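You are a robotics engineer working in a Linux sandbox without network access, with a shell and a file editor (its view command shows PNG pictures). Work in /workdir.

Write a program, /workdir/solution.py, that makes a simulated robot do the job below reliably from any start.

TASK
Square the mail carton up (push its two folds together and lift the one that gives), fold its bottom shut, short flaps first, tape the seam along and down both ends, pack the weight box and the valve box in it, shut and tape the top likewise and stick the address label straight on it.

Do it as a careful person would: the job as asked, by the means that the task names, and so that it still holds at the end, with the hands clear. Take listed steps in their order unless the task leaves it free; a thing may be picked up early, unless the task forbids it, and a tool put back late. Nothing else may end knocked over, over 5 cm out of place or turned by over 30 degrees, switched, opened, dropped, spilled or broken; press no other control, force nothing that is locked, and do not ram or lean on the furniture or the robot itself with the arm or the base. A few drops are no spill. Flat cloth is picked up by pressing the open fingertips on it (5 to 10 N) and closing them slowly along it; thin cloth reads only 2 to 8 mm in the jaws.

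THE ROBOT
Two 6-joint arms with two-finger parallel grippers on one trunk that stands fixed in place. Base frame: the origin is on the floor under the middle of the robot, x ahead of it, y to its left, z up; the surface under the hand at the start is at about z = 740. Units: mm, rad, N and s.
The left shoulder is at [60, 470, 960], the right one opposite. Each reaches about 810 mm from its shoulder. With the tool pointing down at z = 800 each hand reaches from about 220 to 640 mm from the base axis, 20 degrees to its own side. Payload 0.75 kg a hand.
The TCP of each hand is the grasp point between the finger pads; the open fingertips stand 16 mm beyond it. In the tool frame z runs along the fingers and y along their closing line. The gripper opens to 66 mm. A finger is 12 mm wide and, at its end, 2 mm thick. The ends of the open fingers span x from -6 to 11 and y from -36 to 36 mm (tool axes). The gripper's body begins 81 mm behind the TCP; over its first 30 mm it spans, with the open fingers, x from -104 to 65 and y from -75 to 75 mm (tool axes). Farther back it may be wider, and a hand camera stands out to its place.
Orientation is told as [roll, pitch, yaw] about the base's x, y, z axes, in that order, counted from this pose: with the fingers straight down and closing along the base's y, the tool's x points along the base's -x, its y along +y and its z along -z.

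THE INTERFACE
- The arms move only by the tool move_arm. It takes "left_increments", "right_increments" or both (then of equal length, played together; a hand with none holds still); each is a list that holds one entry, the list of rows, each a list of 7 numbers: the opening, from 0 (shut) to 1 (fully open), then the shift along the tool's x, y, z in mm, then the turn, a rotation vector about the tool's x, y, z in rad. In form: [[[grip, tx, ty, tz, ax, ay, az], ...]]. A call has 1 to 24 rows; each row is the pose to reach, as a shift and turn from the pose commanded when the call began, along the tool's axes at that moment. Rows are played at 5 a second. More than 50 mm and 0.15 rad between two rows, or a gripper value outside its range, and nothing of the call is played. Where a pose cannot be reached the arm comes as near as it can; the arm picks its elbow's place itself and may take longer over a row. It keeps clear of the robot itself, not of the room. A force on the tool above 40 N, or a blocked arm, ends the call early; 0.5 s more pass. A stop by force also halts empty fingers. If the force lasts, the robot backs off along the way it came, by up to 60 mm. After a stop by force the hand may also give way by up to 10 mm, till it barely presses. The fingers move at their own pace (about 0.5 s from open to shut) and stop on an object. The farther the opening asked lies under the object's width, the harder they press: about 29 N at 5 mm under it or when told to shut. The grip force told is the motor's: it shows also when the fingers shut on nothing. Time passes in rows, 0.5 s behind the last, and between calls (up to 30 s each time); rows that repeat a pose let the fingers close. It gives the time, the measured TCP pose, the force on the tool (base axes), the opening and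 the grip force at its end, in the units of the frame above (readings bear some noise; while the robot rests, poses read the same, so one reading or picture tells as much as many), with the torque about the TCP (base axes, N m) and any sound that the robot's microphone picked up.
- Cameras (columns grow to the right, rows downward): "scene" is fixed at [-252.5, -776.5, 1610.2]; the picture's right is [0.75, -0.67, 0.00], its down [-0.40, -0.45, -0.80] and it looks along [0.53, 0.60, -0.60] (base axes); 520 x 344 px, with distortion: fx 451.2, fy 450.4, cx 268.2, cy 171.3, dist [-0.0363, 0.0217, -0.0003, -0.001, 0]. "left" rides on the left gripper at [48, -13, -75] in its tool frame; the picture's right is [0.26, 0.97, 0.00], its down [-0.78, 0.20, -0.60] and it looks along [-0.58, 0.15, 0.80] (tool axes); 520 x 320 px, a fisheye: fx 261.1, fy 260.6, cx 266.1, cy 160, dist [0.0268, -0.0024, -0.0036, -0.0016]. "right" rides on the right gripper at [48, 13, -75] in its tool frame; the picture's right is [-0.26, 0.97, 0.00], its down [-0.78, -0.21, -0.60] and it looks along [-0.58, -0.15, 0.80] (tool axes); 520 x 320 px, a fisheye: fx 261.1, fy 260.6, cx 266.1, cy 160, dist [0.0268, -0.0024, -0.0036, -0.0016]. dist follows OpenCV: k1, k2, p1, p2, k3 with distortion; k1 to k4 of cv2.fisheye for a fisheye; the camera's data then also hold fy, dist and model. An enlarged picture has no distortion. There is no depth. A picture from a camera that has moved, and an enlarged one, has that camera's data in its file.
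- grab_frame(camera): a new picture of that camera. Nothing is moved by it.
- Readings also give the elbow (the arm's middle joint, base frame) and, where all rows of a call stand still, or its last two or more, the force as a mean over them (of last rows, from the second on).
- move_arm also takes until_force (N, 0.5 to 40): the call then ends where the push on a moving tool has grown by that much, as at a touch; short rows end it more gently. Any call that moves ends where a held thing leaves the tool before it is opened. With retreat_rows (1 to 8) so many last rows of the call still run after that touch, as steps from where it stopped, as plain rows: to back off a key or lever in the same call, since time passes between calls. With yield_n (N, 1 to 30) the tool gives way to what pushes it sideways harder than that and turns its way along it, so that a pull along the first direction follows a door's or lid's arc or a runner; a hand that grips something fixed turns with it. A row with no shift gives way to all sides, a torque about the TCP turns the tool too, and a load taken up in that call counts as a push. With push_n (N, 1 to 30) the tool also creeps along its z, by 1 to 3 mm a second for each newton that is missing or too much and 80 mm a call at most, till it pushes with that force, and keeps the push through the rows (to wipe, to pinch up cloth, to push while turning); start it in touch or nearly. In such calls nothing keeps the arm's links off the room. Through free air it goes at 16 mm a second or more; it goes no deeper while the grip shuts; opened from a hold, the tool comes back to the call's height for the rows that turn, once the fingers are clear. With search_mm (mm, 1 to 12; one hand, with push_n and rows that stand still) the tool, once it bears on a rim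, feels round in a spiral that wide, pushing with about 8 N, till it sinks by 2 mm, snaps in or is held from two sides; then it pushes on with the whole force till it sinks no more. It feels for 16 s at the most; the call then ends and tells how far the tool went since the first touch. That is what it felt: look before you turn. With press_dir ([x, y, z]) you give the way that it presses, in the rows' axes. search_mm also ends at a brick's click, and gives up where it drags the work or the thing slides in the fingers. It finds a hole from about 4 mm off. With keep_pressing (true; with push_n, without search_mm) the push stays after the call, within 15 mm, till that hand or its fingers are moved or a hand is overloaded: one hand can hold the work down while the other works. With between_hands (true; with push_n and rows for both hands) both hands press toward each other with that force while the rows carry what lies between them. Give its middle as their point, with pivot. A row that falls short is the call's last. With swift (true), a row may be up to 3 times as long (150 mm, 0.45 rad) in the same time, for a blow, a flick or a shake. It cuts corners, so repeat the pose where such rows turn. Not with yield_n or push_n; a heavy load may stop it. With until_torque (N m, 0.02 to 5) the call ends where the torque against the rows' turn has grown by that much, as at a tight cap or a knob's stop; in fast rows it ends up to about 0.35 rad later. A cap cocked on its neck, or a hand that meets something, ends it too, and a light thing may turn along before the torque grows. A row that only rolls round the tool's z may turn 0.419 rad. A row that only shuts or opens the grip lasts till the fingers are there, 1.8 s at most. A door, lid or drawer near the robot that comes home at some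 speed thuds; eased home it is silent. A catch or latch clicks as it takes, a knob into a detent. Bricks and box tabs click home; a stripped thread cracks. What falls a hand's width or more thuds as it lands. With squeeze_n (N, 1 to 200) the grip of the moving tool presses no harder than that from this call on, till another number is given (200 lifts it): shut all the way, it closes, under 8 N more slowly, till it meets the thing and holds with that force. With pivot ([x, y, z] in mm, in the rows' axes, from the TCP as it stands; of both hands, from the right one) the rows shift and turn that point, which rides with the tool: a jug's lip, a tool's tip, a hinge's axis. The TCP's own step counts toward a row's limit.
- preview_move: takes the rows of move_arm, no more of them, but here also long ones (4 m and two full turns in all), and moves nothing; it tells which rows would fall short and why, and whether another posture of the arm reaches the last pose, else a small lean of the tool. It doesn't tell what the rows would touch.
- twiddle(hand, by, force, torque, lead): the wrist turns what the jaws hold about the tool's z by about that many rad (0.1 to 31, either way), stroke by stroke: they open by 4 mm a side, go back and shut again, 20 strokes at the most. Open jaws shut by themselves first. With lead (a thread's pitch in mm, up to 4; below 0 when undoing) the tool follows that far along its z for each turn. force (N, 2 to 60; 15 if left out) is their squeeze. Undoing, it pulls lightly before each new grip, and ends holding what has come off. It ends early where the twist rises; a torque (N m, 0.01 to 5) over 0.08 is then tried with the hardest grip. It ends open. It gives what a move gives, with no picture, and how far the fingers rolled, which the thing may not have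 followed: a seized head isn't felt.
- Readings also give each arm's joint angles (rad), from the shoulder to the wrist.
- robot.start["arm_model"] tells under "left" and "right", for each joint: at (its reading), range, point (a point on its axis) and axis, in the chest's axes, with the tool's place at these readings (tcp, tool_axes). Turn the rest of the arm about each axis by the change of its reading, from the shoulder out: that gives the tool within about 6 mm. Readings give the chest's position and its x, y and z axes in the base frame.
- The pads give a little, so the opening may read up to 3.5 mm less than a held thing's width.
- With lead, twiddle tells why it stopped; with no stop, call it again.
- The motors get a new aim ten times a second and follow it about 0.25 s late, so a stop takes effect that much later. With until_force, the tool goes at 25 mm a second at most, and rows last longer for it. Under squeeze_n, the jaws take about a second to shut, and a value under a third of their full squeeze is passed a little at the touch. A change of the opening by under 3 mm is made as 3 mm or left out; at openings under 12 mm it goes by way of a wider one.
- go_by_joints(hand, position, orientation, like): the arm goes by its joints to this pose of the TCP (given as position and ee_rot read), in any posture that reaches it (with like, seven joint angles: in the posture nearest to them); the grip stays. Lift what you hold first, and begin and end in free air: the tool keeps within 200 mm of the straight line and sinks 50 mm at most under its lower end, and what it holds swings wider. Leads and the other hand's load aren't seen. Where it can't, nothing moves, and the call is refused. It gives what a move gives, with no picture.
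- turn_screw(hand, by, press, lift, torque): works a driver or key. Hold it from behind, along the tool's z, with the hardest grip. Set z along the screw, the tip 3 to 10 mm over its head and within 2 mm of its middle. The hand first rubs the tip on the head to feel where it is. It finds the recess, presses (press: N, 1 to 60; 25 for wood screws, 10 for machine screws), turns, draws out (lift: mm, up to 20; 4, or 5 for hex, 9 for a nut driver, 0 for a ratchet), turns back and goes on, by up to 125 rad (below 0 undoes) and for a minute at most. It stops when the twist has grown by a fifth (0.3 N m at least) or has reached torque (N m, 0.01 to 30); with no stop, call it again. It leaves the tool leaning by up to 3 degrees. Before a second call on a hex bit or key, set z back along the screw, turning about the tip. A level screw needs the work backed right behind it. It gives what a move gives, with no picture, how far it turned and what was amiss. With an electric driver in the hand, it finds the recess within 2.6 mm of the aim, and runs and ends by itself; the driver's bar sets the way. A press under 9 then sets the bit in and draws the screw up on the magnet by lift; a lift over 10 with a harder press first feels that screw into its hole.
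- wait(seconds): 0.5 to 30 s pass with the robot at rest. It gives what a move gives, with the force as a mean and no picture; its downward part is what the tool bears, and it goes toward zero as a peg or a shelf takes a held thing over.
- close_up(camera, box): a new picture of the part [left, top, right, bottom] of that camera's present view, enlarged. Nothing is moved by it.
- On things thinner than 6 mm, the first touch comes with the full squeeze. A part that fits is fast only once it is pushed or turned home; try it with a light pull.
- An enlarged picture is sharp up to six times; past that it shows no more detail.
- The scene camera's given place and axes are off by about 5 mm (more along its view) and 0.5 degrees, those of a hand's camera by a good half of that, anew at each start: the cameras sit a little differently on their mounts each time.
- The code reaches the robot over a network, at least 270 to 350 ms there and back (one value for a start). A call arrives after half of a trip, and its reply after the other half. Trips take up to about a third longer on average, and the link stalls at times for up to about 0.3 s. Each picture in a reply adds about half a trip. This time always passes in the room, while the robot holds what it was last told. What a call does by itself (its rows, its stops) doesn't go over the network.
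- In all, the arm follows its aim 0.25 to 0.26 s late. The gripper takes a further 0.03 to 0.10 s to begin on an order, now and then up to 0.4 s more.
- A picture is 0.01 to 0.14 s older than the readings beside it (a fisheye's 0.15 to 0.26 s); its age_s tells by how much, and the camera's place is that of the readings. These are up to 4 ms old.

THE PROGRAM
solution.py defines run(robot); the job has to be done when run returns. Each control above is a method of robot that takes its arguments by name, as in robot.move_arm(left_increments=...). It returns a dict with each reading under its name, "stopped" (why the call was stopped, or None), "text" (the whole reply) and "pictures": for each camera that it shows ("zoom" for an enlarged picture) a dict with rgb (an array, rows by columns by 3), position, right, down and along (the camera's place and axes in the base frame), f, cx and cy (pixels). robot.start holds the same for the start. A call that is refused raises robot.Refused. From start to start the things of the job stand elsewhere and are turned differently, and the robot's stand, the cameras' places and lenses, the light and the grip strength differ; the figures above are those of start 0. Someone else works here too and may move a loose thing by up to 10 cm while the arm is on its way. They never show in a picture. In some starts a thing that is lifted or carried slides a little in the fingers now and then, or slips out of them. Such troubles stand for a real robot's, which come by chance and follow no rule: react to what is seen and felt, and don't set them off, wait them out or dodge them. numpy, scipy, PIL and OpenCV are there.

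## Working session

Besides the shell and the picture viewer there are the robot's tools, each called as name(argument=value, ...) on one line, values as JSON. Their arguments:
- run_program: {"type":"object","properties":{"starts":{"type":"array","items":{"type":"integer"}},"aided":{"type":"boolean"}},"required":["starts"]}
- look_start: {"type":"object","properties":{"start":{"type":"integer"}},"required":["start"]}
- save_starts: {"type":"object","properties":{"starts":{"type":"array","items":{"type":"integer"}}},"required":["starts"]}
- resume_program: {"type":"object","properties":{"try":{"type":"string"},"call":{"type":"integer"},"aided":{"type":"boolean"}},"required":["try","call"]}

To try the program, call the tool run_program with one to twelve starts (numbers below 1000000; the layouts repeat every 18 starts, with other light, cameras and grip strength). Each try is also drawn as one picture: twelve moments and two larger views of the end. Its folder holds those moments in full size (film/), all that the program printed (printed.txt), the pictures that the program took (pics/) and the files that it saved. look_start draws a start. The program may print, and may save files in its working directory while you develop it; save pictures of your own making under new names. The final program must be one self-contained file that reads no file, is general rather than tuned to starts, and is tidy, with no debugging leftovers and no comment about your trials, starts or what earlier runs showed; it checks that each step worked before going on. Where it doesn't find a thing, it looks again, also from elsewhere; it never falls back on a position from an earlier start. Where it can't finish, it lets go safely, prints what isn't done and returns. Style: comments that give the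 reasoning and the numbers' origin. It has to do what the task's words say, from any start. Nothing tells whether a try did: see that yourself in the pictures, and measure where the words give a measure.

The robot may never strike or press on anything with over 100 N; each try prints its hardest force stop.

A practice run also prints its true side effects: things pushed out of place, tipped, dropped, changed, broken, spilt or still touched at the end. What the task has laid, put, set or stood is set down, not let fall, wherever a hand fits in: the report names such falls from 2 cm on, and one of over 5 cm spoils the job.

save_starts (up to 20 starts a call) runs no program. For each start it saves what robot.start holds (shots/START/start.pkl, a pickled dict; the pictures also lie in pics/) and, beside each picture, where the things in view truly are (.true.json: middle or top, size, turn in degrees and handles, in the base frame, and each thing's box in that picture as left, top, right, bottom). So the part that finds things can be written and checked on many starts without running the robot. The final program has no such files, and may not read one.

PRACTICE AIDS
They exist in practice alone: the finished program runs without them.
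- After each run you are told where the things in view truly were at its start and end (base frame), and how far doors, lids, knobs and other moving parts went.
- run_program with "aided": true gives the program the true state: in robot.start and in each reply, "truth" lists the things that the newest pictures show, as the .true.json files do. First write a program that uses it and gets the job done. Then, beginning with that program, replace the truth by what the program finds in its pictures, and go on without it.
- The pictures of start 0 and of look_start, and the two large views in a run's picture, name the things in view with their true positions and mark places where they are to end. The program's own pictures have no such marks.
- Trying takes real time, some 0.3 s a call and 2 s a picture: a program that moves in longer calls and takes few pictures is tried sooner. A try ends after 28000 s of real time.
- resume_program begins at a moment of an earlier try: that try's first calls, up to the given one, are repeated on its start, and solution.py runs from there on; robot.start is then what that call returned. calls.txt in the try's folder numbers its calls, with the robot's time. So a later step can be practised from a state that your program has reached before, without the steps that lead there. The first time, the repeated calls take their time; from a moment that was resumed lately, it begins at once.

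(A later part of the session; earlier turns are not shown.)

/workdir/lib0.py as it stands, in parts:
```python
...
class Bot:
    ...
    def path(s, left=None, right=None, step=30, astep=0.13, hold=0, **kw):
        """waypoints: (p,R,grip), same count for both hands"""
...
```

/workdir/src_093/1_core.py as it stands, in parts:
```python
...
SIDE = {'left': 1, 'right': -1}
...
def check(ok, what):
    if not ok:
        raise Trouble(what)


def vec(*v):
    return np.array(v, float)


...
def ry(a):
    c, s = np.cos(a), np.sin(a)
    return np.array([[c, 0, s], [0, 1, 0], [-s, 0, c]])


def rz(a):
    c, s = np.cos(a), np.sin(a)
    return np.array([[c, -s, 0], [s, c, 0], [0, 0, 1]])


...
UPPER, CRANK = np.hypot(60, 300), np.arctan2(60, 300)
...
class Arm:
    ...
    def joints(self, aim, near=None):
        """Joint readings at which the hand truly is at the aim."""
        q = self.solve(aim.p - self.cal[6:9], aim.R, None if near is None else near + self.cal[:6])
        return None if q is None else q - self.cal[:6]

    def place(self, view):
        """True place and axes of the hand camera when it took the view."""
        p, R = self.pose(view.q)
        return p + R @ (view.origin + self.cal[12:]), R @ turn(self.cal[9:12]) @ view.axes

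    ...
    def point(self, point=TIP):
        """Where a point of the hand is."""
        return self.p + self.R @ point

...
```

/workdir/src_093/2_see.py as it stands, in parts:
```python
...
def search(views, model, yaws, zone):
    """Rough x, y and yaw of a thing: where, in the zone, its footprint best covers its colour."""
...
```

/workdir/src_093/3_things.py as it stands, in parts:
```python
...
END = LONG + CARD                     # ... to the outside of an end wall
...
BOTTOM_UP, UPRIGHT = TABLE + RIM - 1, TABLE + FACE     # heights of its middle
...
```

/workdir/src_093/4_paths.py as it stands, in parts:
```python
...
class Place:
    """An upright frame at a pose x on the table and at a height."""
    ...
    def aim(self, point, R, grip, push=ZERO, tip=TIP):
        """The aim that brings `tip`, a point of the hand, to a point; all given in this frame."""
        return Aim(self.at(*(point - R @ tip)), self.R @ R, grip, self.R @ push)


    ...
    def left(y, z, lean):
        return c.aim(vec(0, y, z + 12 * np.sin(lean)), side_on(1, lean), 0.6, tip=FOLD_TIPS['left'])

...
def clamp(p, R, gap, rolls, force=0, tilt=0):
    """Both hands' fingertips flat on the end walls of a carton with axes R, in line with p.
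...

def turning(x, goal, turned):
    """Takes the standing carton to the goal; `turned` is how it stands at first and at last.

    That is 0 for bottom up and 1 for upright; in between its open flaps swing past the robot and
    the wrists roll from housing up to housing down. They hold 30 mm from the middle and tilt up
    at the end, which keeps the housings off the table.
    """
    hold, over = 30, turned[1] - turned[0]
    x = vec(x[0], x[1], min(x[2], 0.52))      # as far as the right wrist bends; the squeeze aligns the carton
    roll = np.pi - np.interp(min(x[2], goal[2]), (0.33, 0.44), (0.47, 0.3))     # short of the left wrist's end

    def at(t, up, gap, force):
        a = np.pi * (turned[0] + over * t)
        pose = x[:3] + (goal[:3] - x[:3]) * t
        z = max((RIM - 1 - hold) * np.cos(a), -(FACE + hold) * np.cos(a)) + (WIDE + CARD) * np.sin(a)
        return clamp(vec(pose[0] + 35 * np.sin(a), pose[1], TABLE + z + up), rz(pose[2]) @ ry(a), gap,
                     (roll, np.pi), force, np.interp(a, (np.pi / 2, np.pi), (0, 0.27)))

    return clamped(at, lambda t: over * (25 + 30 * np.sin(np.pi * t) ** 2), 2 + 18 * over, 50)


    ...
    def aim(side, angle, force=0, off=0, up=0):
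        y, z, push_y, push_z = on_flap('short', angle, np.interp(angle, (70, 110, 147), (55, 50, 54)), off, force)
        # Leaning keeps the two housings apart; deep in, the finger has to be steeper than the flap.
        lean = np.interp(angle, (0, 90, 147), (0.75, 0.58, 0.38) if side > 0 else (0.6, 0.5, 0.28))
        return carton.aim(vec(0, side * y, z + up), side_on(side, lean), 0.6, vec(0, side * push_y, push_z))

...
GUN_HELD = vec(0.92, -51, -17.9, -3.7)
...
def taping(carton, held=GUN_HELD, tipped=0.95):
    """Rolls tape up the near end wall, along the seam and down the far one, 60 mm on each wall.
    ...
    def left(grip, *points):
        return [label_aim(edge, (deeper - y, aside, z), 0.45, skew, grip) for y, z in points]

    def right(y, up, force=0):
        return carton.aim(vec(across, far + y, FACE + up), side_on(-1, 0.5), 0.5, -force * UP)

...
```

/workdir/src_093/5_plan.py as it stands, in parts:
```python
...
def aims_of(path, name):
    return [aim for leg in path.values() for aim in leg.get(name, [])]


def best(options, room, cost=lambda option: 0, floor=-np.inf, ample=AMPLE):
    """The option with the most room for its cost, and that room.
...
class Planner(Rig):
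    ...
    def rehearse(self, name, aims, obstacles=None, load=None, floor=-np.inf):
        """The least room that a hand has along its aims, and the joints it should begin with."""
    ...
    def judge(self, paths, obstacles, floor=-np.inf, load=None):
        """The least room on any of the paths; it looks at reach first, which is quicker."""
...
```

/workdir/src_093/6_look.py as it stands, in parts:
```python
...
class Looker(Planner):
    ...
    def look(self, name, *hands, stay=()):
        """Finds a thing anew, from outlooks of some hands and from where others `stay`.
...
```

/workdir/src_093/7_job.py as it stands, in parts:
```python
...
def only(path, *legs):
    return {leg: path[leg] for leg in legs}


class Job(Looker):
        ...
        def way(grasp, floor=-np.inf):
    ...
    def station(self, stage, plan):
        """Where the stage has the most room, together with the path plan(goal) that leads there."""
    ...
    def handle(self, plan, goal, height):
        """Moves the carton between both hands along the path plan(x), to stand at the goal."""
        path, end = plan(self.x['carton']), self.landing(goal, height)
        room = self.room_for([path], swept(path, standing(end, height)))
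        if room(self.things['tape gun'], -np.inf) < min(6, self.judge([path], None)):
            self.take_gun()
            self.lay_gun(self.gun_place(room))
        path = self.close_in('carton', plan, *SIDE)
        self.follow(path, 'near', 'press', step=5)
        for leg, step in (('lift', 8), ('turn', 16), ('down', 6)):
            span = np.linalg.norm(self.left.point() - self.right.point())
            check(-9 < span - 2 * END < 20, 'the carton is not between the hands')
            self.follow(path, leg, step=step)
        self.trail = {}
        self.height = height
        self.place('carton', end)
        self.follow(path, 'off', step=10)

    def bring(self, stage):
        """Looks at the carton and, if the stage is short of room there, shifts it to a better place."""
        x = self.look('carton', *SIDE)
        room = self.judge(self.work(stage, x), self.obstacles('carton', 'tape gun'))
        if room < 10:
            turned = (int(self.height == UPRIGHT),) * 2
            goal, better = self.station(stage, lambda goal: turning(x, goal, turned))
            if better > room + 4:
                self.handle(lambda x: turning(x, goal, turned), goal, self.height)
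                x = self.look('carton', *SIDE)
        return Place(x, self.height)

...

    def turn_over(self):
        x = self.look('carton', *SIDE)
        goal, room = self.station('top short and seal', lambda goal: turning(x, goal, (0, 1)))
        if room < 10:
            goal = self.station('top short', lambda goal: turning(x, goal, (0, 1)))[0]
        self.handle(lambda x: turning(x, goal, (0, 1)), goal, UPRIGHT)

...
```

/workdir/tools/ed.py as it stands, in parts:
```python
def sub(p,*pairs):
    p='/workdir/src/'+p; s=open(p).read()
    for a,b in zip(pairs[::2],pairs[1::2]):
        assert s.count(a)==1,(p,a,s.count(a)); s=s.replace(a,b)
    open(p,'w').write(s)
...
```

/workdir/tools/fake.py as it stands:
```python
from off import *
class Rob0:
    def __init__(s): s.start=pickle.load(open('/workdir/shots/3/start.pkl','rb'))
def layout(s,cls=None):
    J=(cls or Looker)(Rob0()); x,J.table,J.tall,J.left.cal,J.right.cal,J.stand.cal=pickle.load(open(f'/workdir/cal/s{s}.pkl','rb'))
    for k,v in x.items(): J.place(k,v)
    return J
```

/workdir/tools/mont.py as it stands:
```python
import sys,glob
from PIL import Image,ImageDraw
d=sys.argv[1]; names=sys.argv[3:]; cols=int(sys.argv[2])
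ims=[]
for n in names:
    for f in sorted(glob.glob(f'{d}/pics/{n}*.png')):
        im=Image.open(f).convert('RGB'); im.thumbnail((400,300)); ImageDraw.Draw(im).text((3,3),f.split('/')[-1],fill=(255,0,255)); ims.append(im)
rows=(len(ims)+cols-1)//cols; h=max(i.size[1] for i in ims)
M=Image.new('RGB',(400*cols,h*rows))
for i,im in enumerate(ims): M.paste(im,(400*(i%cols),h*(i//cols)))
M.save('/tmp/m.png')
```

View /tmp/m.png

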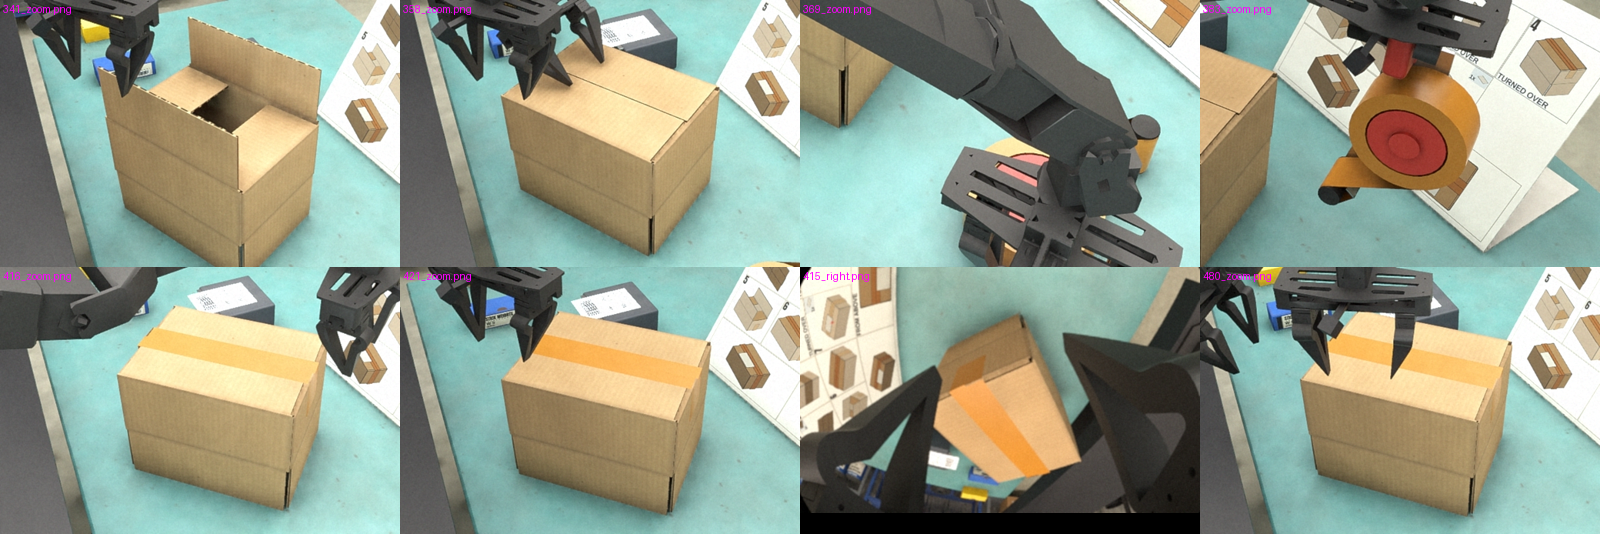

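```bash
cd /workdir && sed -n 1,31p src/4_paths.py; sed -n 94,138p src/4_paths.py; sed -n 342,387p src/4_paths.py; sed -n 1,30p tools/dry2.py | cut -c1-240
```

```text
# ---------------------------------------------------------------------------- the paths
# A path is a dict of legs, in order; a leg gives each hand that takes part a list of aims.
# Angles of the carton and its flaps are in degrees.

class Place:
    """An upright frame at a pose x on the table and at a height."""

    def __init__(self, x, z):
        self.p, self.R, self.yaw = vec(x[0], x[1], z), rz(x[2]), x[2]

    def at(self, *point):
        return self.p + self.R @ point

    def local(self, p):
        return self.R.T @ (p - self.p)

    def aim(self, point, R, grip, push=ZERO, tip=TIP):
        """The aim that brings `tip`, a point of the hand, to a point; all given in this frame."""
        return Aim(self.at(*(point - R @ tip)), self.R @ R, grip, self.R @ push)


def side_on(side, lean):
    """Fingers down and closing along x, the hand leaning out along y, its housing turned in."""
    return rx(-side * lean) @ rz(-side * np.pi / 2) @ DOWN


def both(aim, *rows, **options):
    """A leg in which each hand does the same on its own side."""
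    return {name: [aim(side, *row, **options) for row in rows] for name, side in SIDE.items()}


            'back': {'right': [notch(a, 3) for a in (130, 120, 110, 100, 90)]},
            'off': {'right': [notch(90, -12, fold - 8), notch(90, -70, fold - 50)]}}


def clamp(p, R, gap, rolls, force=0, tilt=0):
    """Both hands' fingertips flat on the end walls of a carton with axes R, in line with p.

    Fingertips slip on card unless they lie flat, or tilt by 0.3 at most towards their camera.
    """
    leg = {}
    for (name, side), roll in zip(SIDE.items(), rolls):
        hand_axes = R @ ry(roll - np.pi / 2) @ rx(side * np.pi / 2) @ ry(-tilt)
        tip = TIP + (6 * min(1, 8 * tilt), 0, 0)
        leg[name] = [Aim(p + R[:, 1] * side * (END + gap) - hand_axes @ tip, hand_axes, 0.9, -side * force * R[:, 1])]
    return leg


def chained(*legs):
    return {name: [aim for leg in legs for aim in leg[name]] for name in legs[0]}


CLAMP = 8         # N; 7 N on flat fingertips lift the empty carton


def clamped(at, lift, steps, above):
    """Legs of a move with the carton between the hands; at(t, up, gap, force) runs from t 0 to 1."""
    return {'above': at(0, above, 26, 0),
            'near': at(0, 0, 14, 0),
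            'press': chained(at(0, 0, 0, 0), at(0, 0, 0, CLAMP)),
            'lift': at(0, lift(0), 0, CLAMP),
            'turn': chained(*[at(t, lift(t), 0, CLAMP) for t in np.arange(1, steps + 1) / steps]),
            'down': at(1, 0, 0, CLAMP),
            'off': chained(at(1, 0, 0, 0), at(1, 0, 12, 0), at(1, 60, 30, 0))}


def swept(path, body):
    """The points that the carton passes through between the hands, if it ends as `body`."""
    def frame(left, right):
        y, z = unit(right.push), right.R[:, 1]
        return (left.p + right.p) / 2, np.array([np.cross(y, z), y, z])

    frames = list(map(frame, *chained(path['turn'], path['down']).values()))
    points = (cloud(body) - frames[-1][0]) @ frames[-1][1].T
    return np.vstack([origin + points @ axes for origin, axes in frames])

def taping(carton, held=GUN_HELD, tipped=0.95):
    """Rolls tape up the near end wall, along the seam and down the far one, 60 mm on each wall.

    The roller would catch on the edges, so it is lifted round them and pressed on only once it
    has landed. A press across the gun pries the jaws, so it leans towards each wall as far as the
    table and the arm's reach allow; `tipped` by less than 0.9, its blade would meet the far one.
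    Halfway, when the tape holds the flaps, the left hand makes way and pins the carton beside the seam.
    """
    origin, axes = gun_in_hand(held)
    wall, top = END + ROLLER_R, FACE + ROLLER_R

    def roller(y, z, lean, push_y=0, push_z=0):
        # Under the press the gun leans 2 degrees sideways, and from 5 on it topples in the jaws.
        R = rx(-lean) @ ry(-0.035) @ np.array([[0, 0, -1], [0, -1, 0], [-1, 0, 0]])
        push = vec(0, push_y, push_z + 2)         # the gun's weight comes to 2 N at the roller
        give = 3 * (push @ R[:, 1]) * R[:, 1] + 0.3 * push       # mm a newton, of the jaws and of the card
        return carton.aim(vec(0, y, z) + give, R @ axes.T, 0, push, origin + axes @ ROLLER)

    def seam(*ys):
        return [roller(y, top, np.interp(y, (-112, -40, 114), (-0.5, 0, 0.75)), 0, -ROLL - 2) for y in ys]

    def pin(up, force=0):
        return carton.aim(vec(70, 70 + up / 3, FACE + 2 + up), ry(0.7) @ side_on(1, 0.7), 0, -force * UP)

    return {'show': {'right': [roller(-240, 15, 0)]},
            'near': {'right': [roller(-160, 5, -0.82)]},
            'up': {'right': [roller(-wall, 5, -0.82), roller(-wall, 5, -0.82, ROLL), roller(-wall, 42, -0.82, ROLL)]},
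            'land': {'right': [roller(-wall - 4, 42, -0.82), roller(-wall - 2, top + 12, -0.65),
                               roller(-112, top + 12, -0.5), roller(-112, top, -0.5), *seam(-106, -91, -76)]},
            'start': {'right': seam(-58, -40)},
            'pin': {'left': [carton.aim(vec(0, 45, FACE + 30), side_on(1, 0.85), 1), pin(25), pin(0), pin(0, HOLD)]},
            'along': {'right': seam(-14, 12, 38, 64, 90, 115)},
            'over': {'right': [roller(115, top, 0.75), roller(124, top + 3, 0.8), roller(wall, top - 3, 0.85),
                               roller(wall + 4, 50, tipped), roller(wall + 4, 39, tipped)]},
            'press': {'right': [roller(wall, 39, tipped), roller(wall, 39, tipped, -ROLL)]},
            'down': {'right': [roller(wall, z, tipped, -ROLL) for z in (39, -1)]},
            'cut': {'right': [roller(wall, -1, 0.75, -5), roller(wall + 3, -1, 0.62, -5), roller(155, 0, 0.6),
                              roller(155, 40, 0.4), roller(150, 110, 0.2)]},
            'off': {'left': [pin(0), pin(60)], 'right': [roller(100, 130, 0), roller(-150, 130, 0)]}}


def label_aim(edge, point, pitch, skew, grip):
    """The left hand with its fingertips at a point in the frame of the label's free edge."""
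    return edge.aim(vec(*point), ry(pitch) @ pinching(skew), grip)


"""dry2.py layouts... : kinematic dry run with perfect vision"""
from fake import *
import traceback
class KRob:
    Refused=KeyError
    def __init__(s): s.start=Rob0().start
class Dry(Job):
    n=0; rows=0
    def play(s,tracks,**o):
        s.n+=1+len(next(iter(tracks.values())))//24; s.rows+=len(next(iter(tracks.values())))
        for k,pts in enumerate(zip(*tracks.values())):
            for h,(q,g,f) in zip(tracks,pts):
                a=s.arms[h]; a.q=a.now=q; a.grip=g; a.push=f
            if k%2 and k<len(tracks[h])-1: continue
            H={h:moved(hand(h,round(a.grip,1))[0],a.p,a.R) for h,a in s.arms.items()}
            for h in tracks:
                a=s.arms[h]; o='left' if h=='right' else 'right'; P=hand(h,round(a.grip,1))[1]
                if h in s.loads and s.where[0] in 'ta': P=np.vstack([P,s.loads[h].points])
                P=a.p+P@a.R.T; pts_=s.arms[o].chain(s.arms[o].q)[3]; F=np.linspace(pts_[2],pts_[3],8)
                d={'hand':distance(P,H[o]),'fore':np.linalg.norm(P[:,None]-F,axis=2).min()-35,'plat':distance(P,PLATFORM),'slack':slack(a.q),'easel':s.clearance(P,PLATFORM) }
                if d['easel']==d['plat']: del d['easel']
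                if s.where=='travel': del d['slack']
                for n_,b in s.things.items():
                    if s.where=='travel' or n_!='carton' and not (n_ in BOXES and n_==s.cur) and not (n_=='tape gun' and 'gun' in s.where) and not (n_=='label' and 'label' in s.where): d[n_+('T' if s.where=='travel' else '')]=distance(P,b)
                for n_,v in d.items():
                    key=h[0]+':'+n_
                    if v<s.worst.get(key,(6,))[0]: s.worst[key]=(v,s.where)
    def move(s,*a,**k):
        s.where=[f.name for f in traceback.extract_stack() if f.filename=='src' and f.name not in('follow','fold')][-1]; return Job.move(s,*a,**k)
    def swing(s,*a): s.where='travel'; return Job.swing(s,*a)
```

```bash
cd /workdir && cat tools/fake.py | cut -c1-200 | head -24; cat > /tmp/t1.py <<'E'
import sys; sys.path.insert(0,'/workdir/tools')
from fake import *
class KRob:
    Refused=KeyError
    def __init__(s): s.start=Rob0().start
j=Job(KRob())
for X in [(429,-216),(405,-205),(420,-193),(440,-230),(390,-220)]:
  for t in (0,1):
    print(X,t,[(y,*[int(j.rehearse(h,aims_of(turning(vec(*X,np.radians(y)),vec(420,-193,.49),(t,1)),h))[0]) for h in SIDE]) for y in (-10,0,5,10,15,20,24,27,30)])
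E
python3 /tmp/t1.py
```

```text
from off import *
class Rob0:
    def __init__(s): s.start=pickle.load(open('/workdir/shots/3/start.pkl','rb'))
def layout(s,cls=None):
    J=(cls or Looker)(Rob0()); x,J.table,J.tall,J.left.cal,J.right.cal,J.stand.cal=pickle.load(open(f'/workdir/cal/s{s}.pkl','rb'))
    for k,v in x.items(): J.place(k,v)
    return J
(429, -216) 0 [(-10, -99, 19), (0, 20, 20), (5, 20, 20), (10, 20, 20), (15, 20, 20), (20, 20, 20), (24, 20, 14), (27, 20, 9), (30, 20, 2)]
(429, -216) 1 [(-10, -99, 20), (0, -99, 20), (5, -99, 20), (10, -99, 20), (15, 19, 20), (20, 20, 20), (24, 20, 20), (27, 20, 20), (30, 20, 15)]
(405, -205) 0 [(-10, 11, 8), (0, 20, 20), (5, 20, 20), (10, 20, 20), (15, 20, 20), (20, 20, 20), (24, 20, 20), (27, 20, 17), (30, 20, 13)]
(405, -205) 1 [(-10, -99, 20), (0, -99, 20), (5, -99, 20), (10, 6, 20), (15, 20, 20), (20, 20, 20), (24, 20, 20), (27, 20, 20), (30, 20, 20)]
(420, -193) 0 [(-10, 10, 13), (0, 20, 20), (5, 20, 20), (10, 20, 20), (15, 20, 20), (20, 20, 20), (24, 20, 17), (27, 20, 13), (30, 20, 8)]
(420, -193) 1 [(-10, -99, 20), (0, -99, 20), (5, -99, 20), (10, 1, 20), (15, 20, 20), (20, 20, 20), (24, 20, 20), (27, 20, 20), (30, 20, 20)]
(440, -230) 0 [(-10, -99, 20), (0, 14, 20), (5, 20, 20), (10, 20, 20), (15, 20, 20), (20, 20, 17), (24, 20, 11), (27, 20, 3), (30, 20, -99)]
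(440, -230) 1 [(-10, -99, 20), (0, -99, 20), (5, -99, 20), (10, -99, 20), (15, 14, 20), (20, 20, 20), (24, 20, 20), (27, 20, 15), (30, 20, 7)]
(390, -220) 0 [(-10, 12, 3), (0, 20, 20), (5, 20, 20), (10, 20, 20), (15, 20, 20), (20, 20, 20), (24, 20, 20), (27, 20, 20), (30, 20, 16)]
(390, -220) 1 [(-10, -99, 20), (0, -99, 20), (5, -99, 20), (10, 11, 20), (15, 20, 20), (20, 20, 20), (24, 20, 20), (27, 20, 20), (30, 20, 20)]
```

```bash
cd /workdir && python3 - <<'E'
import sys; sys.path.insert(0,'tools')
from ed import *
sub('4_paths.py','def clamp(p, R, gap, rolls, force=0, tilt=0):','def clamp(p, R, gap, rolls, force=0, tilt=0, skew=0):',
'''    Fingertips slip on card unless they lie flat, or tilt by 0.3 at most towards their camera.
    """
    leg = {}
''','''    Fingertips slip on card unless they lie flat, or tilt by 0.3 at most towards their camera.
    Hands that are turned against the carton by `skew` touch it with one fingertip each.
    """
    leg, gap = {}, gap + 33 * abs(np.sin(skew))
''',
'hand_axes = R @ ry(roll - np.pi / 2)','hand_axes = rz(skew) @ R @ ry(roll - np.pi / 2)',
'def turning(x, goal, turned):','def turning(x, goal, turned, skew=0):',
'''    at the end, which keeps the housings off the table.
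    """
    hold, over = 30, turned[1] - turned[0]
    x = vec(x[0], x[1], min(x[2], 0.52))      # as far as the right wrist bends; the squeeze aligns the carton
''','''    at the end, which keeps the housings off the table. Their first `skew` fades on the way.
    """
    hold, over = 30, turned[1] - turned[0]
    # The right wrist bends as far as 0.52; the squeeze aligns a carton that is turned a little more.
    x = x[:3] - (0, 0, np.clip(x[2] - 0.52, 0, 0.14))
''',
'''np.interp(a, (np.pi / 2, np.pi), (0, 0.27)))''','''np.interp(a, (np.pi / 2, np.pi), (0, 0.27)), skew * (1 - t))''')
sub('7_job.py','''            span = np.linalg.norm(self.left.point() - self.right.point())
            check(-9 < span - 2 * END < 20, 'the carton is not between the hands')
''','''            spare = np.linalg.norm(self.left.p - self.right.p) - np.linalg.norm(self.left.aim.p - self.right.aim.p)
            check(-10 < spare < 19, 'the carton is not between the hands')
''',
'''    def bring(self, stage):
        """Looks at the carton and, if the stage is short of room there, shifts it to a better place."""
        x = self.look('carton', *SIDE)
''','''    def within_reach(self):
        """Looks at the standing carton and, if the wrists cannot square up to it, slides it round."""
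        x, upright = self.look('carton', *SIDE), int(self.height == UPRIGHT)
        plan = partial(turning, turned=(upright, upright))

        def room(skew, floor=-np.inf):
            return self.judge([only(plan(x, x, skew=skew), 'above', 'near', 'press')], None, floor)

        if room(0) < 3:
            plan = partial(plan, skew=best(np.arange(-6, 7) * 0.1, room, lambda skew: 20 * abs(skew), ample=10)[0])
            goal = self.station('top' if upright else 'bottom', partial(plan, x))[0]
            self.handle(partial(plan, goal=goal), goal, self.height)
            x = self.look('carton', *SIDE)
        return x

    def bring(self, stage):
        """Looks at the carton and, if the stage is short of room there, shifts it to a better place."""
        x = self.within_reach()
''',
'''    def turn_over(self):
        x = self.look('carton', *SIDE)
''','''    def turn_over(self):
        x = self.within_reach()
''')
E
awk '{printf "%s%s%.1f ", $1%20==0?"["$1"]":"", substr($4,1,2)=="mo"?"":substr($4,1,1), $2-p; p=$2}' runs/093_start83/calls.txt | sed 's/[gc]0\.[0-9] /./g' | cut -c1200-2700; ls runs/093_start83/film
```

```text
1 ..1.7 1.1 ..1.4 1.8 2.8 1.6 5.7 3.4 1.1 1.0 ...4.8 [380]1.1 1.9 2.6 3.4 2.2 .4.2 2.6 ..2.6 ..1.7 ..1.3 1.9 3.0 1.2 [400]5.7 3.4 1.4 2.3 2.0 3.9 4.1 ...5.9 ..1.7 1.0 ..1.4 1.8 3.1 [420]1.6 5.6 3.4 1.1 ...4.3 1.1 1.0 1.0 1.9 2.3 3.1 2.2 .4.0 1.4 ..[440].3.1 4.8 ...1.8 1.1 1.0 5.8 1.4 w12.9 2.4 3.5 1.7 4.2 ...7.0 [460]2.1 g1.5 3.6 6.0 2.6 ...1.8 1.0 1.0 ...1.4 1.9 1.1 1.2 1.0 3.0 [480]3.5 g1.6 5.7 5.9 2.7 ...4.1 4.3 ...2.2 1.0 1.2 5.6 2.1 4.0 4.0 [500]4.2 4.2 ...4.4 ..5.1 ..2.2 ..1.7 2.0 4.1 5.0 2.0 5.6 [520]2.8 1.1 1.0 1.1 ...2.5 1.0 4.3 5.7 5.6 1.2 4.5 5.2 5.6 5.7 4.3 5.6 1.5 [540]1.5 2.1 3.0 2.2 4.1 1.7 1.1 2.3 1.1 1.6 1.2 1.1 2.7 1.1 5.9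 3.2 1.4 1.1 5.8 3.4 [560]4.4 1.9 1.8 2.6 1.0 5.3 4.1 3.3 ...6.7 g1.6 2.9 5.8 1.8 ...2.0 [580]1.1 1.1 ...1.6 1.8 1.1 1.3 1.1 3.0 3.5 g1.5 5.4 5.7 1.0 ...2.9 [600]3.1 ...2.2 1.1 1.0 1.1 3.3 3.9 3.9 4.2 3.2 ...4.4 ..6.3 [620]..2.3 1.1 ..1.5 2.1 4.2 5.1 1.9 5.7 2.8 1.1 1.0 1.2 1.0 ...[640]2.4 1.0 4.2 5.7 5.6 1.3 4.4 5.2 5.7 5.6 4.2 5.7 1.6 1.6 2.6 5.8 2.8 5.7 2.8 5.7 [660]1.9 4.6 1.8 2.2 2.4 3.1 5.8 5.6 5.7 ...5.4 ...4.8 2.8 ..[680]3.0 g1.6 2.7 ..2.1 1.1 2.5 2.0 5.1 5.1 1.0 1.0 4.1 ...1.3 5.5 3.8 [700]3.0 2.2 1.5 4.8 3.7 3.6 5.7 2.3 ..2.5 g1.5 4.1 3.7 ...4.8 4.0 
00_0s.png
01_44s.png
02_92s.png
03_143s.png
04_229s.png
05_363s.png
06_578s.png
07_764s.png
08_946s.png
09_1171s.png
10_1380s.png
11_1682s.png
```

View /workdir/runs/093_start83/film.png

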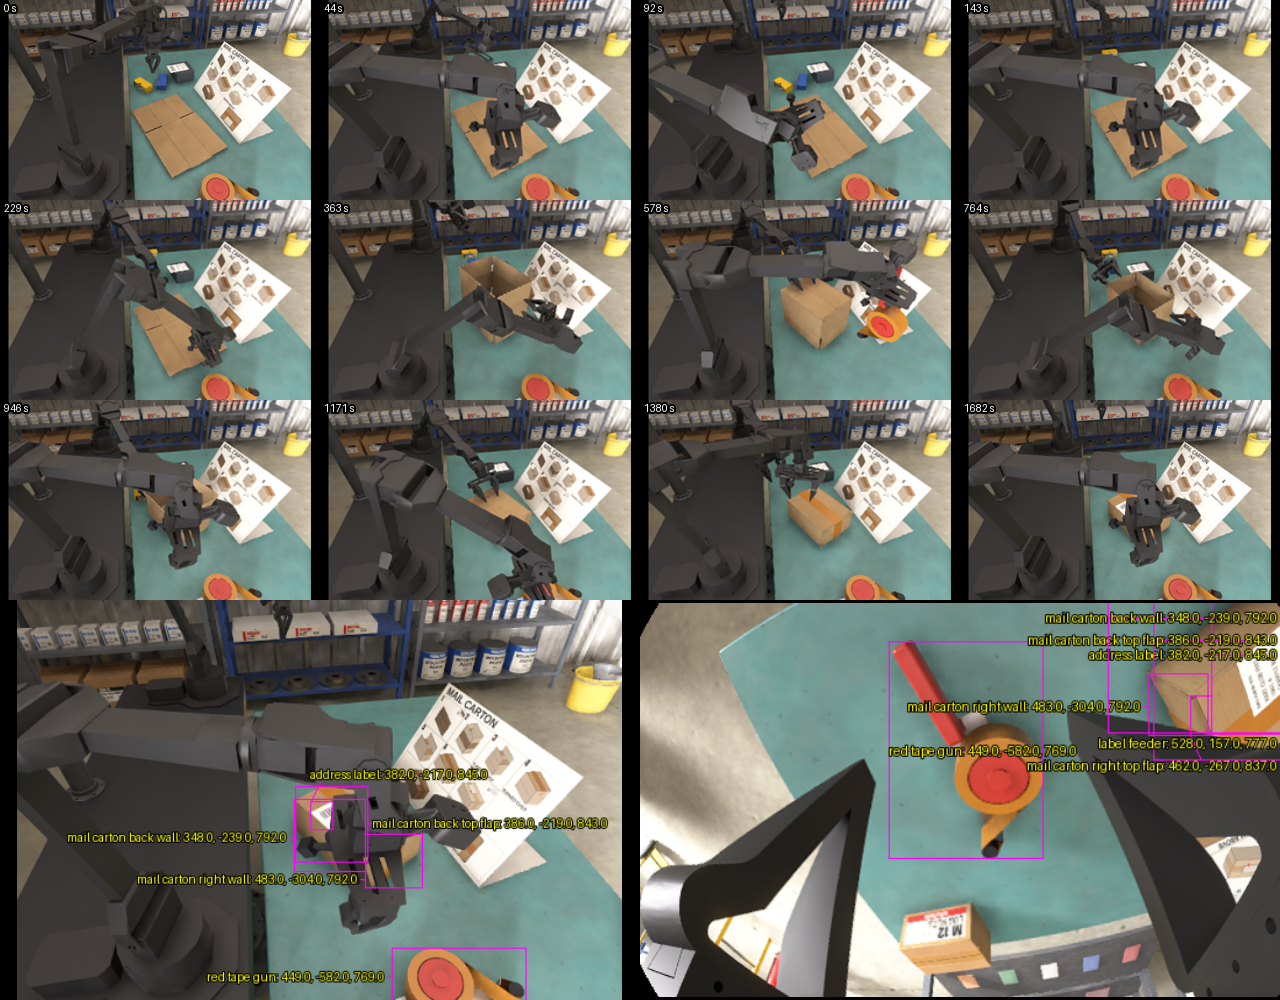

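```bash
cd /workdir && ls runs/093_start83/pics | grep png | awk -F_ '$1>540 && $1<745' | tr '\n' ' ' | sed 's/.png//g'; sed -n '/^class Arm/,/^class Rig/p' src/1_core.py | grep -n "def \|\"\"\"" | cut -c1-150
```

```text
541_zoom 544_left 545_right 546_zoom 556_right 557_left 558_zoom 560_right 561_zoom 564_right 565_zoom 567_right 568_zoom 579_left 580_right 581_zoom 625_left 626_right 627_zoom 633_left 634_right 635_zoom 639_left 640_right 641_zoom 654_left 655_right 656_zoom 659_left 660_right 661_zoom 671_right 672_left 673_zoom 675_right 676_zoom 678_right 679_zoom 682_right 683_zoom 696_left 697_right 698_zoom 729_left 730_right 731_zoom 733_right 734_left 735_zoom 738_left 739_zoom 743_left 744_zoom 2:    """Kinematics and state of one arm.
7:    """
10:    def __init__(self, name):
19:    def chain(self, q):
20:        """Nominal TCP and tool axes, and each joint's axis and a point on it."""
31:    def solve(self, p, R, near=None):
32:        """Nominal joints for a pose: the wrist posture nearest to `near`, else the less twisted."""
53:    def pose(self, q):
54:        """True TCP and tool axes at the joint readings q."""
58:    def joints(self, aim, near=None):
59:        """Joint readings at which the hand truly is at the aim."""
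63:    def place(self, view):
64:        """True place and axes of the hand camera when it took the view."""
68:    def give(self, q, push):
69:        """How far the soft joints must be told past q for the hand's tip to exert `push`."""
73:    def lag(self, q, sense):
74:        """Where the joints come to rest off their command, given the sense each last moved in.
78:        """
87:    def read(self, reply):
96:    def restart(self, sense=np.zeros(6)):
97:        """Takes the arm as it stands for its aim. After a stop the robot does the same."""
102:    def aim(self):
106:    def p(self):
110:    def R(self):
113:    def point(self, point=TIP):
114:        """Where a point of the hand is."""
117:    def astray(self):
118:        """Whether the hand is farther off its aim than friction and a load account for."""
122:def margin(q):
123:    """How far the joints are from the ends of their ranges."""
```

```bash
cd /workdir && python3 tools/mont.py runs/093_start83 3 558_z 627_z 626_r 625_l 731_z 730_r; sed -n '/    def lag/,/    def aim/p' src/1_core.py; grep -h STOPPED runs/0{84,85,86,87,88,89,90,92}_start*/log.txt | grep -v "leaves\|left the" | sed 's/STOPPED.*force/FORCE/' | cut -c1-135 | head -30
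```

```text
    def lag(self, q, sense):
        """Where the joints come to rest off their command, given the sense each last moved in.

        Friction holds a joint back and the links' weight sags shoulder and elbow; the numbers
        (kg, and mrad per N m) are fitted to commands against readings in free air.
        """
        _, R, axes, points = self.chain(q)
        hand = points[3] + 90 * R[:, 2] - 15 * R[:, 0]
        masses = ((0.8, hand), (0.6, points[3]), (0.9, points[2]))
        shoulder, elbow = (axes[j] @ np.cross(sum(m * (c - points[j]) for m, c in masses), UP) * 9.81e-3
                           for j in (1, 2))
        friction = vec(3.4, 8 + 1.4 * abs(shoulder), 8, 4.3, 4, 4.8)
        return -(sense * friction + vec(0, 2.45 * shoulder, 1.15 * elbow, 0, 0, 0)) / 1000

    def read(self, reply):
        name = self.name
        self.told = (np.array(reply[name + '_position']),
                     Rotation.from_euler('xyz', reply[name + '_ee_rot']).as_matrix() @ DOWN)
        q = np.delete(reply[name + '_joint angles'], 2) * self.signs      # the third of the seven is fixed
        fine = self.solve(*self.told, q)                      # the pose has more digits
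        self.now = fine if fine is not None and np.abs(fine - q).max() < 0.02 else q
        self.gap = reply[name + '_finger_gap']

    def restart(self, sense=np.zeros(6)):
        """Takes the arm as it stands for its aim. After a stop the robot does the same."""
        self.q, self.sense, self.push, self.bias = self.now.copy(), sense, ZERO, np.zeros(6)
        self.sent = self.chain(self.q - self.lag(self.q, sense))[:2]

    @property
    def aim(self):
396 912 put_inside:159/follow:32 r[340 48 778] e[0 0 0] F[-8 -15 -4] g54.4 FORCE on the tool passed its limit at 40 N (the reading
424 966 put_inside:159/follow:32 r[337 45 775] e[0 0 0] F[-6 -12 -3] g54.4 FORCE on the tool passed its limit at 40 N (the reading
456 1027 put_inside:159/follow:32 r[333 47 774] e[0 0 0] F[-1 0 -4] g54.4 STOPPED stopped in row 6 (right hand): the arm was blocked; t
484 1082 put_inside:159/follow:32 r[333 41 778] e[0 0 0] F[-5 -12 -3] g54.4 FORCE on the tool passed its limit at 40 N (the reading
515 1140 put_inside:159/follow:32 r[333 47 780] e[0 0 0] F[-7 -12 -3] g54.4 FORCE on the tool passed its limit at 40 N (the reading
73 175 attempt:635/recover:612 l[216 141 802] e[0 0 0] F[-1 2 2] g29.7 FORCE on the tool passed its limit at 63 N (the reading
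77 183 recover:620/put_back:594 l[221 150 795] e[0 0 0] F[0 1 7] g0.0 FORCE on the tool passed its limit at 44 N (the reading
65 164 attempt:670/follow:31 r[550 -661 948] e[0 0 0] F[7 -2 8] g41.4 FORCE on the tool passed its limit at 40 N (the readin | C[413, -
```

View /tmp/m.png

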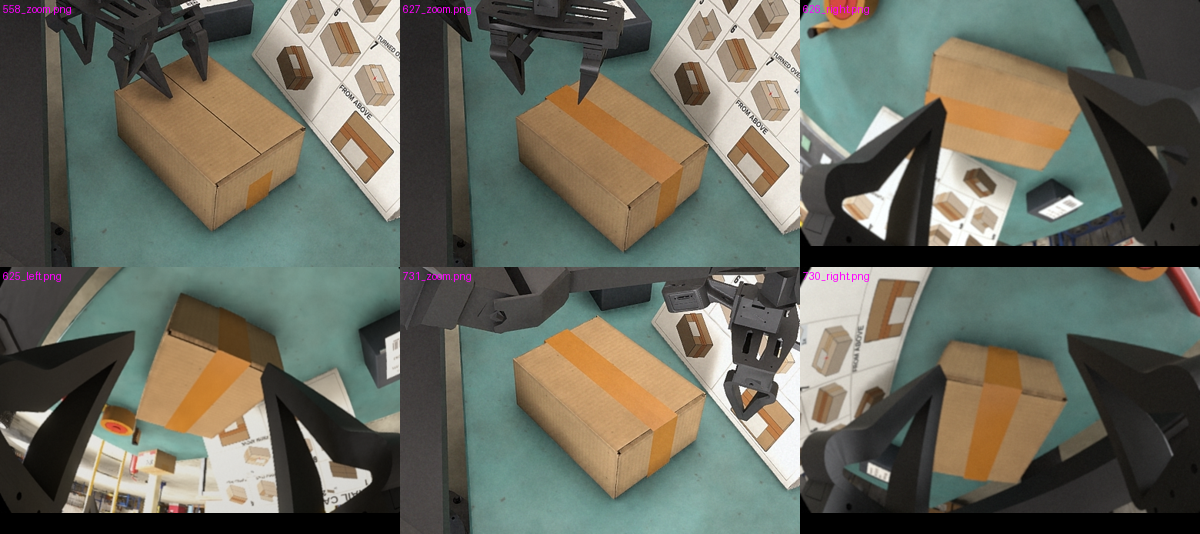

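```bash
cd /workdir && grep -h -o "STOPPED.*" runs/092_start79/log.txt | head -1; grep -h "force on the tool passed" -r runs/0[0-6]*/printed.txt | head -2 | cut -c1-420; grep -n "tape:" runs/090_start76/log.txt | tail -9 | cut -c1-120; python3 - <<'E'
import glob,re,numpy as np
for f in sorted(glob.glob('runs/089_*/log.txt')+glob.glob('runs/090_*/log.txt')):
    o=[];cur=[]
    for l in open(f):
        m=re.search(r'tape:\d+.* r\[(.*?)\] e\[.*?\] F\[(.*?)\]',l)
        if m:
            F=np.array(m[2].split(),float); cur.append((int(np.linalg.norm(F)),m[2]))
        if 'tape lies' in l: o.append(max(cur)); cur=[]
    print(f[5:17],o)
E
cat > /tmp/t2.py <<'E'
import sys; sys.path.insert(0,'/workdir/tools')
from fake import *
j=Job(Rob0())
for X in [(420,-193,28),(405,-205,27),(400,-207,25),(430,-200,31)]:
  for h in (BOTTOM_UP,UPRIGHT):
    print(X,h,[(t,[round(min((lambda q:-1 if q is None else q[2]-CRANK)(j.right.joints(a)) for a in taping(Place((*X[:2],np.radians(X[2])),h),GUN_HELD,t)[l]['right']),2).__float__() for l in ('over','press','down','cut')]) for t in (.9,1.,1.05)])
E
python3 /tmp/t2.py
```

```text
STOPPED stopped in row 17 (right hand): the force on the tool passed its limit at 40 N (the readin | C[413, -110, 742] y-3 t0 bt0
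643:562 1304 tape:443/follow:31 r[316 4 1007] e[0 -1 -1] F[-1 -13 3] g23.1 heard: rip, rip ROLL[-9 110 64] ax[2 1] est[6
644:563 1310 tape:443/follow:31 r[288 54 972] e[-4 0 0] F[-2 -20 -5] g21.8 ROLL[-9 144 50] ax[2 0] est[4 143 51]
645:564 1312 tape:443/follow:31 r[288 54 957] e[-4 0 -4] F[-1 -5 -2] g21.8 ROLL[-11 143 36] ax[2 0] est[3 142 37]
646:565 1314 tape:443/follow:31 r[300 41 964] e[3 -3 -6] F[-1 26 -6] g22.9 heard: rip ROLL[0 137 30] ax[1 -1] est[6 124 
647:566 1316 seal:462/tape:447 r[299 38 929] e[1 -3 0] F[-3 7 0] g23.1 heard: rip, snap, rip ROLL[-2 136 -5] ax[2 -1] es
648:567 1322 tape:448/follow:31 r[333 -31 1033] e[-3 1 -3] F[3 13 -3] g22.9 heard: rip, snap ROLL[2 177 47] ax[1 -2] est
649:568 1325 tape:448/follow:31 r[349 -61 1094] e[-3 2 -3] F[0 1 -8] g22.3 ROLL[1 171 107] ax[1 -1] est[5 155 108]
650:569 1330 tape:449/follow:31 l[453 -81 891] e[1 0 0] F[13 -13 -3] g0.0 r[457 -267 1112] e[-1 1 -2] F[9 6 0] g22.1 ROL
651:570 1334 tape:449/follow:31 l[449 -74 916] e[0 0 -1] F[11 -10 -2] g0.0 r[505 -363 1115] e[-2 0 1] F[-9 0 -10] g22.1 
089_start103 [(24, '-1 24 -2'), (23, '0 23 -5'), (19, '0 -19 -4'), (25, '0 25 -6'), (24, '1 24 -5'), (25, '-1 25 -6')]
089_start74/ [(20, '-1 20 -4'), (20, '-1 20 -5'), (23, '-2 23 -5')]
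089_start75/ [(26, '-4 26 -2'), (28, '-2 28 -5')]
089_start76/ [(22, '-1 22 -4'), (22, '2 22 0'), (20, '1 20 -1'), (23, '3 23 0'), (24, '1 24 -2'), (15, '0 -15 1')]
089_start77/ [(23, '-3 23 -3'), (22, '-3 22 -5')]
089_start78/ [(22, '-2 22 -3'), (16, '0 15 -7')]
089_start79/ [(19, '-3 19 -5'), (21, '-2 21 -5')]
089_start80/ [(24, '-3 24 -4'), (25, '-3 25 -6')]
089_start81/ [(24, '-1 24 -3'), (26, '1 26 -4')]
089_start82/ [(24, '-4 24 -4'), (18, '-2 17 -6')]
089_start85/ [(23, '1 23 -2'), (27, '0 27 -4')]
089_start88/ [(24, '-2 24 -2'), (24, '-1 24 -4')]
090_start103 [(23, '1 23 -2'), (23, '2 23 -5')]
090_start68/ [(20, '-4 20 -4'), (25, '-2 25 -6')]
090_start72/ [(23, '-2 23 -2'), (25, '0 25 -4')]
090_start74/ [(20, '-1 20 -5'), (24, '-1 24 -6')]
090_start76/ [(21, '-1 21 -3'), (26, '-1 26 -6')]
090_start78/ [(19, '-2 19 -3'), (27, '-2 27 -5')]
090_start81/ [(24, '-3 24 -4'), (23, '0 23 -6')]
090_start85/ []
(420, -193, 28) 876.0 [(0.9, [0.26, 0.4, 0.47, 0.8]), (1.0, [-1.0, 0.17, 0.28, 0.8]), (1.05, [-1.0, -1.0, 0.11, 0.8])]
(420, -193, 28) 792.75 [(0.9, [0.62, 0.68, 0.74, 0.99]), (1.0, [0.46, 0.52, 0.59, 0.99]), (1.05, [0.35, 0.43, 0.5, 0.99])]
(405, -205, 27) 876.0 [(0.9, [0.41, 0.51, 0.57, 0.87]), (1.0, [0.19, 0.35, 0.42, 0.87]), (1.05, [-1.0, 0.24, 0.33, 0.87])]
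(405, -205, 27) 792.75 [(0.9, [0.7, 0.75, 0.81, 1.05]), (1.0, [0.55, 0.61, 0.67, 1.05]), (1.05, [0.46, 0.53, 0.59, 1.05])]
(400, -207, 25) 876.0 [(0.9, [0.25, 0.39, 0.47, 0.81]), (1.0, [-1.0, 0.11, 0.25, 0.81]), (1.05, [-1.0, -1.0, -1.0, 0.81])]
(400, -207, 25) 792.75 [(0.9, [0.62, 0.68, 0.74, 1.0]), (1.0, [0.44, 0.51, 0.58, 1.0]), (1.05, [0.31, 0.41, 0.48, 1.0])]
(430, -200, 31) 876.0 [(0.9, [0.6, 0.67, 0.71, 0.9]), (1.0, [0.49, 0.57, 0.61, 0.9]), (1.05, [0.44, 0.52, 0.56, 0.9])]
(430, -200, 31) 792.75 [(0.9, [0.83, 0.88, 0.92, 1.13]), (1.0, [0.72, 0.77, 0.81, 1.13]), (1.05, [0.66, 0.71, 0.75, 1.13])]
```

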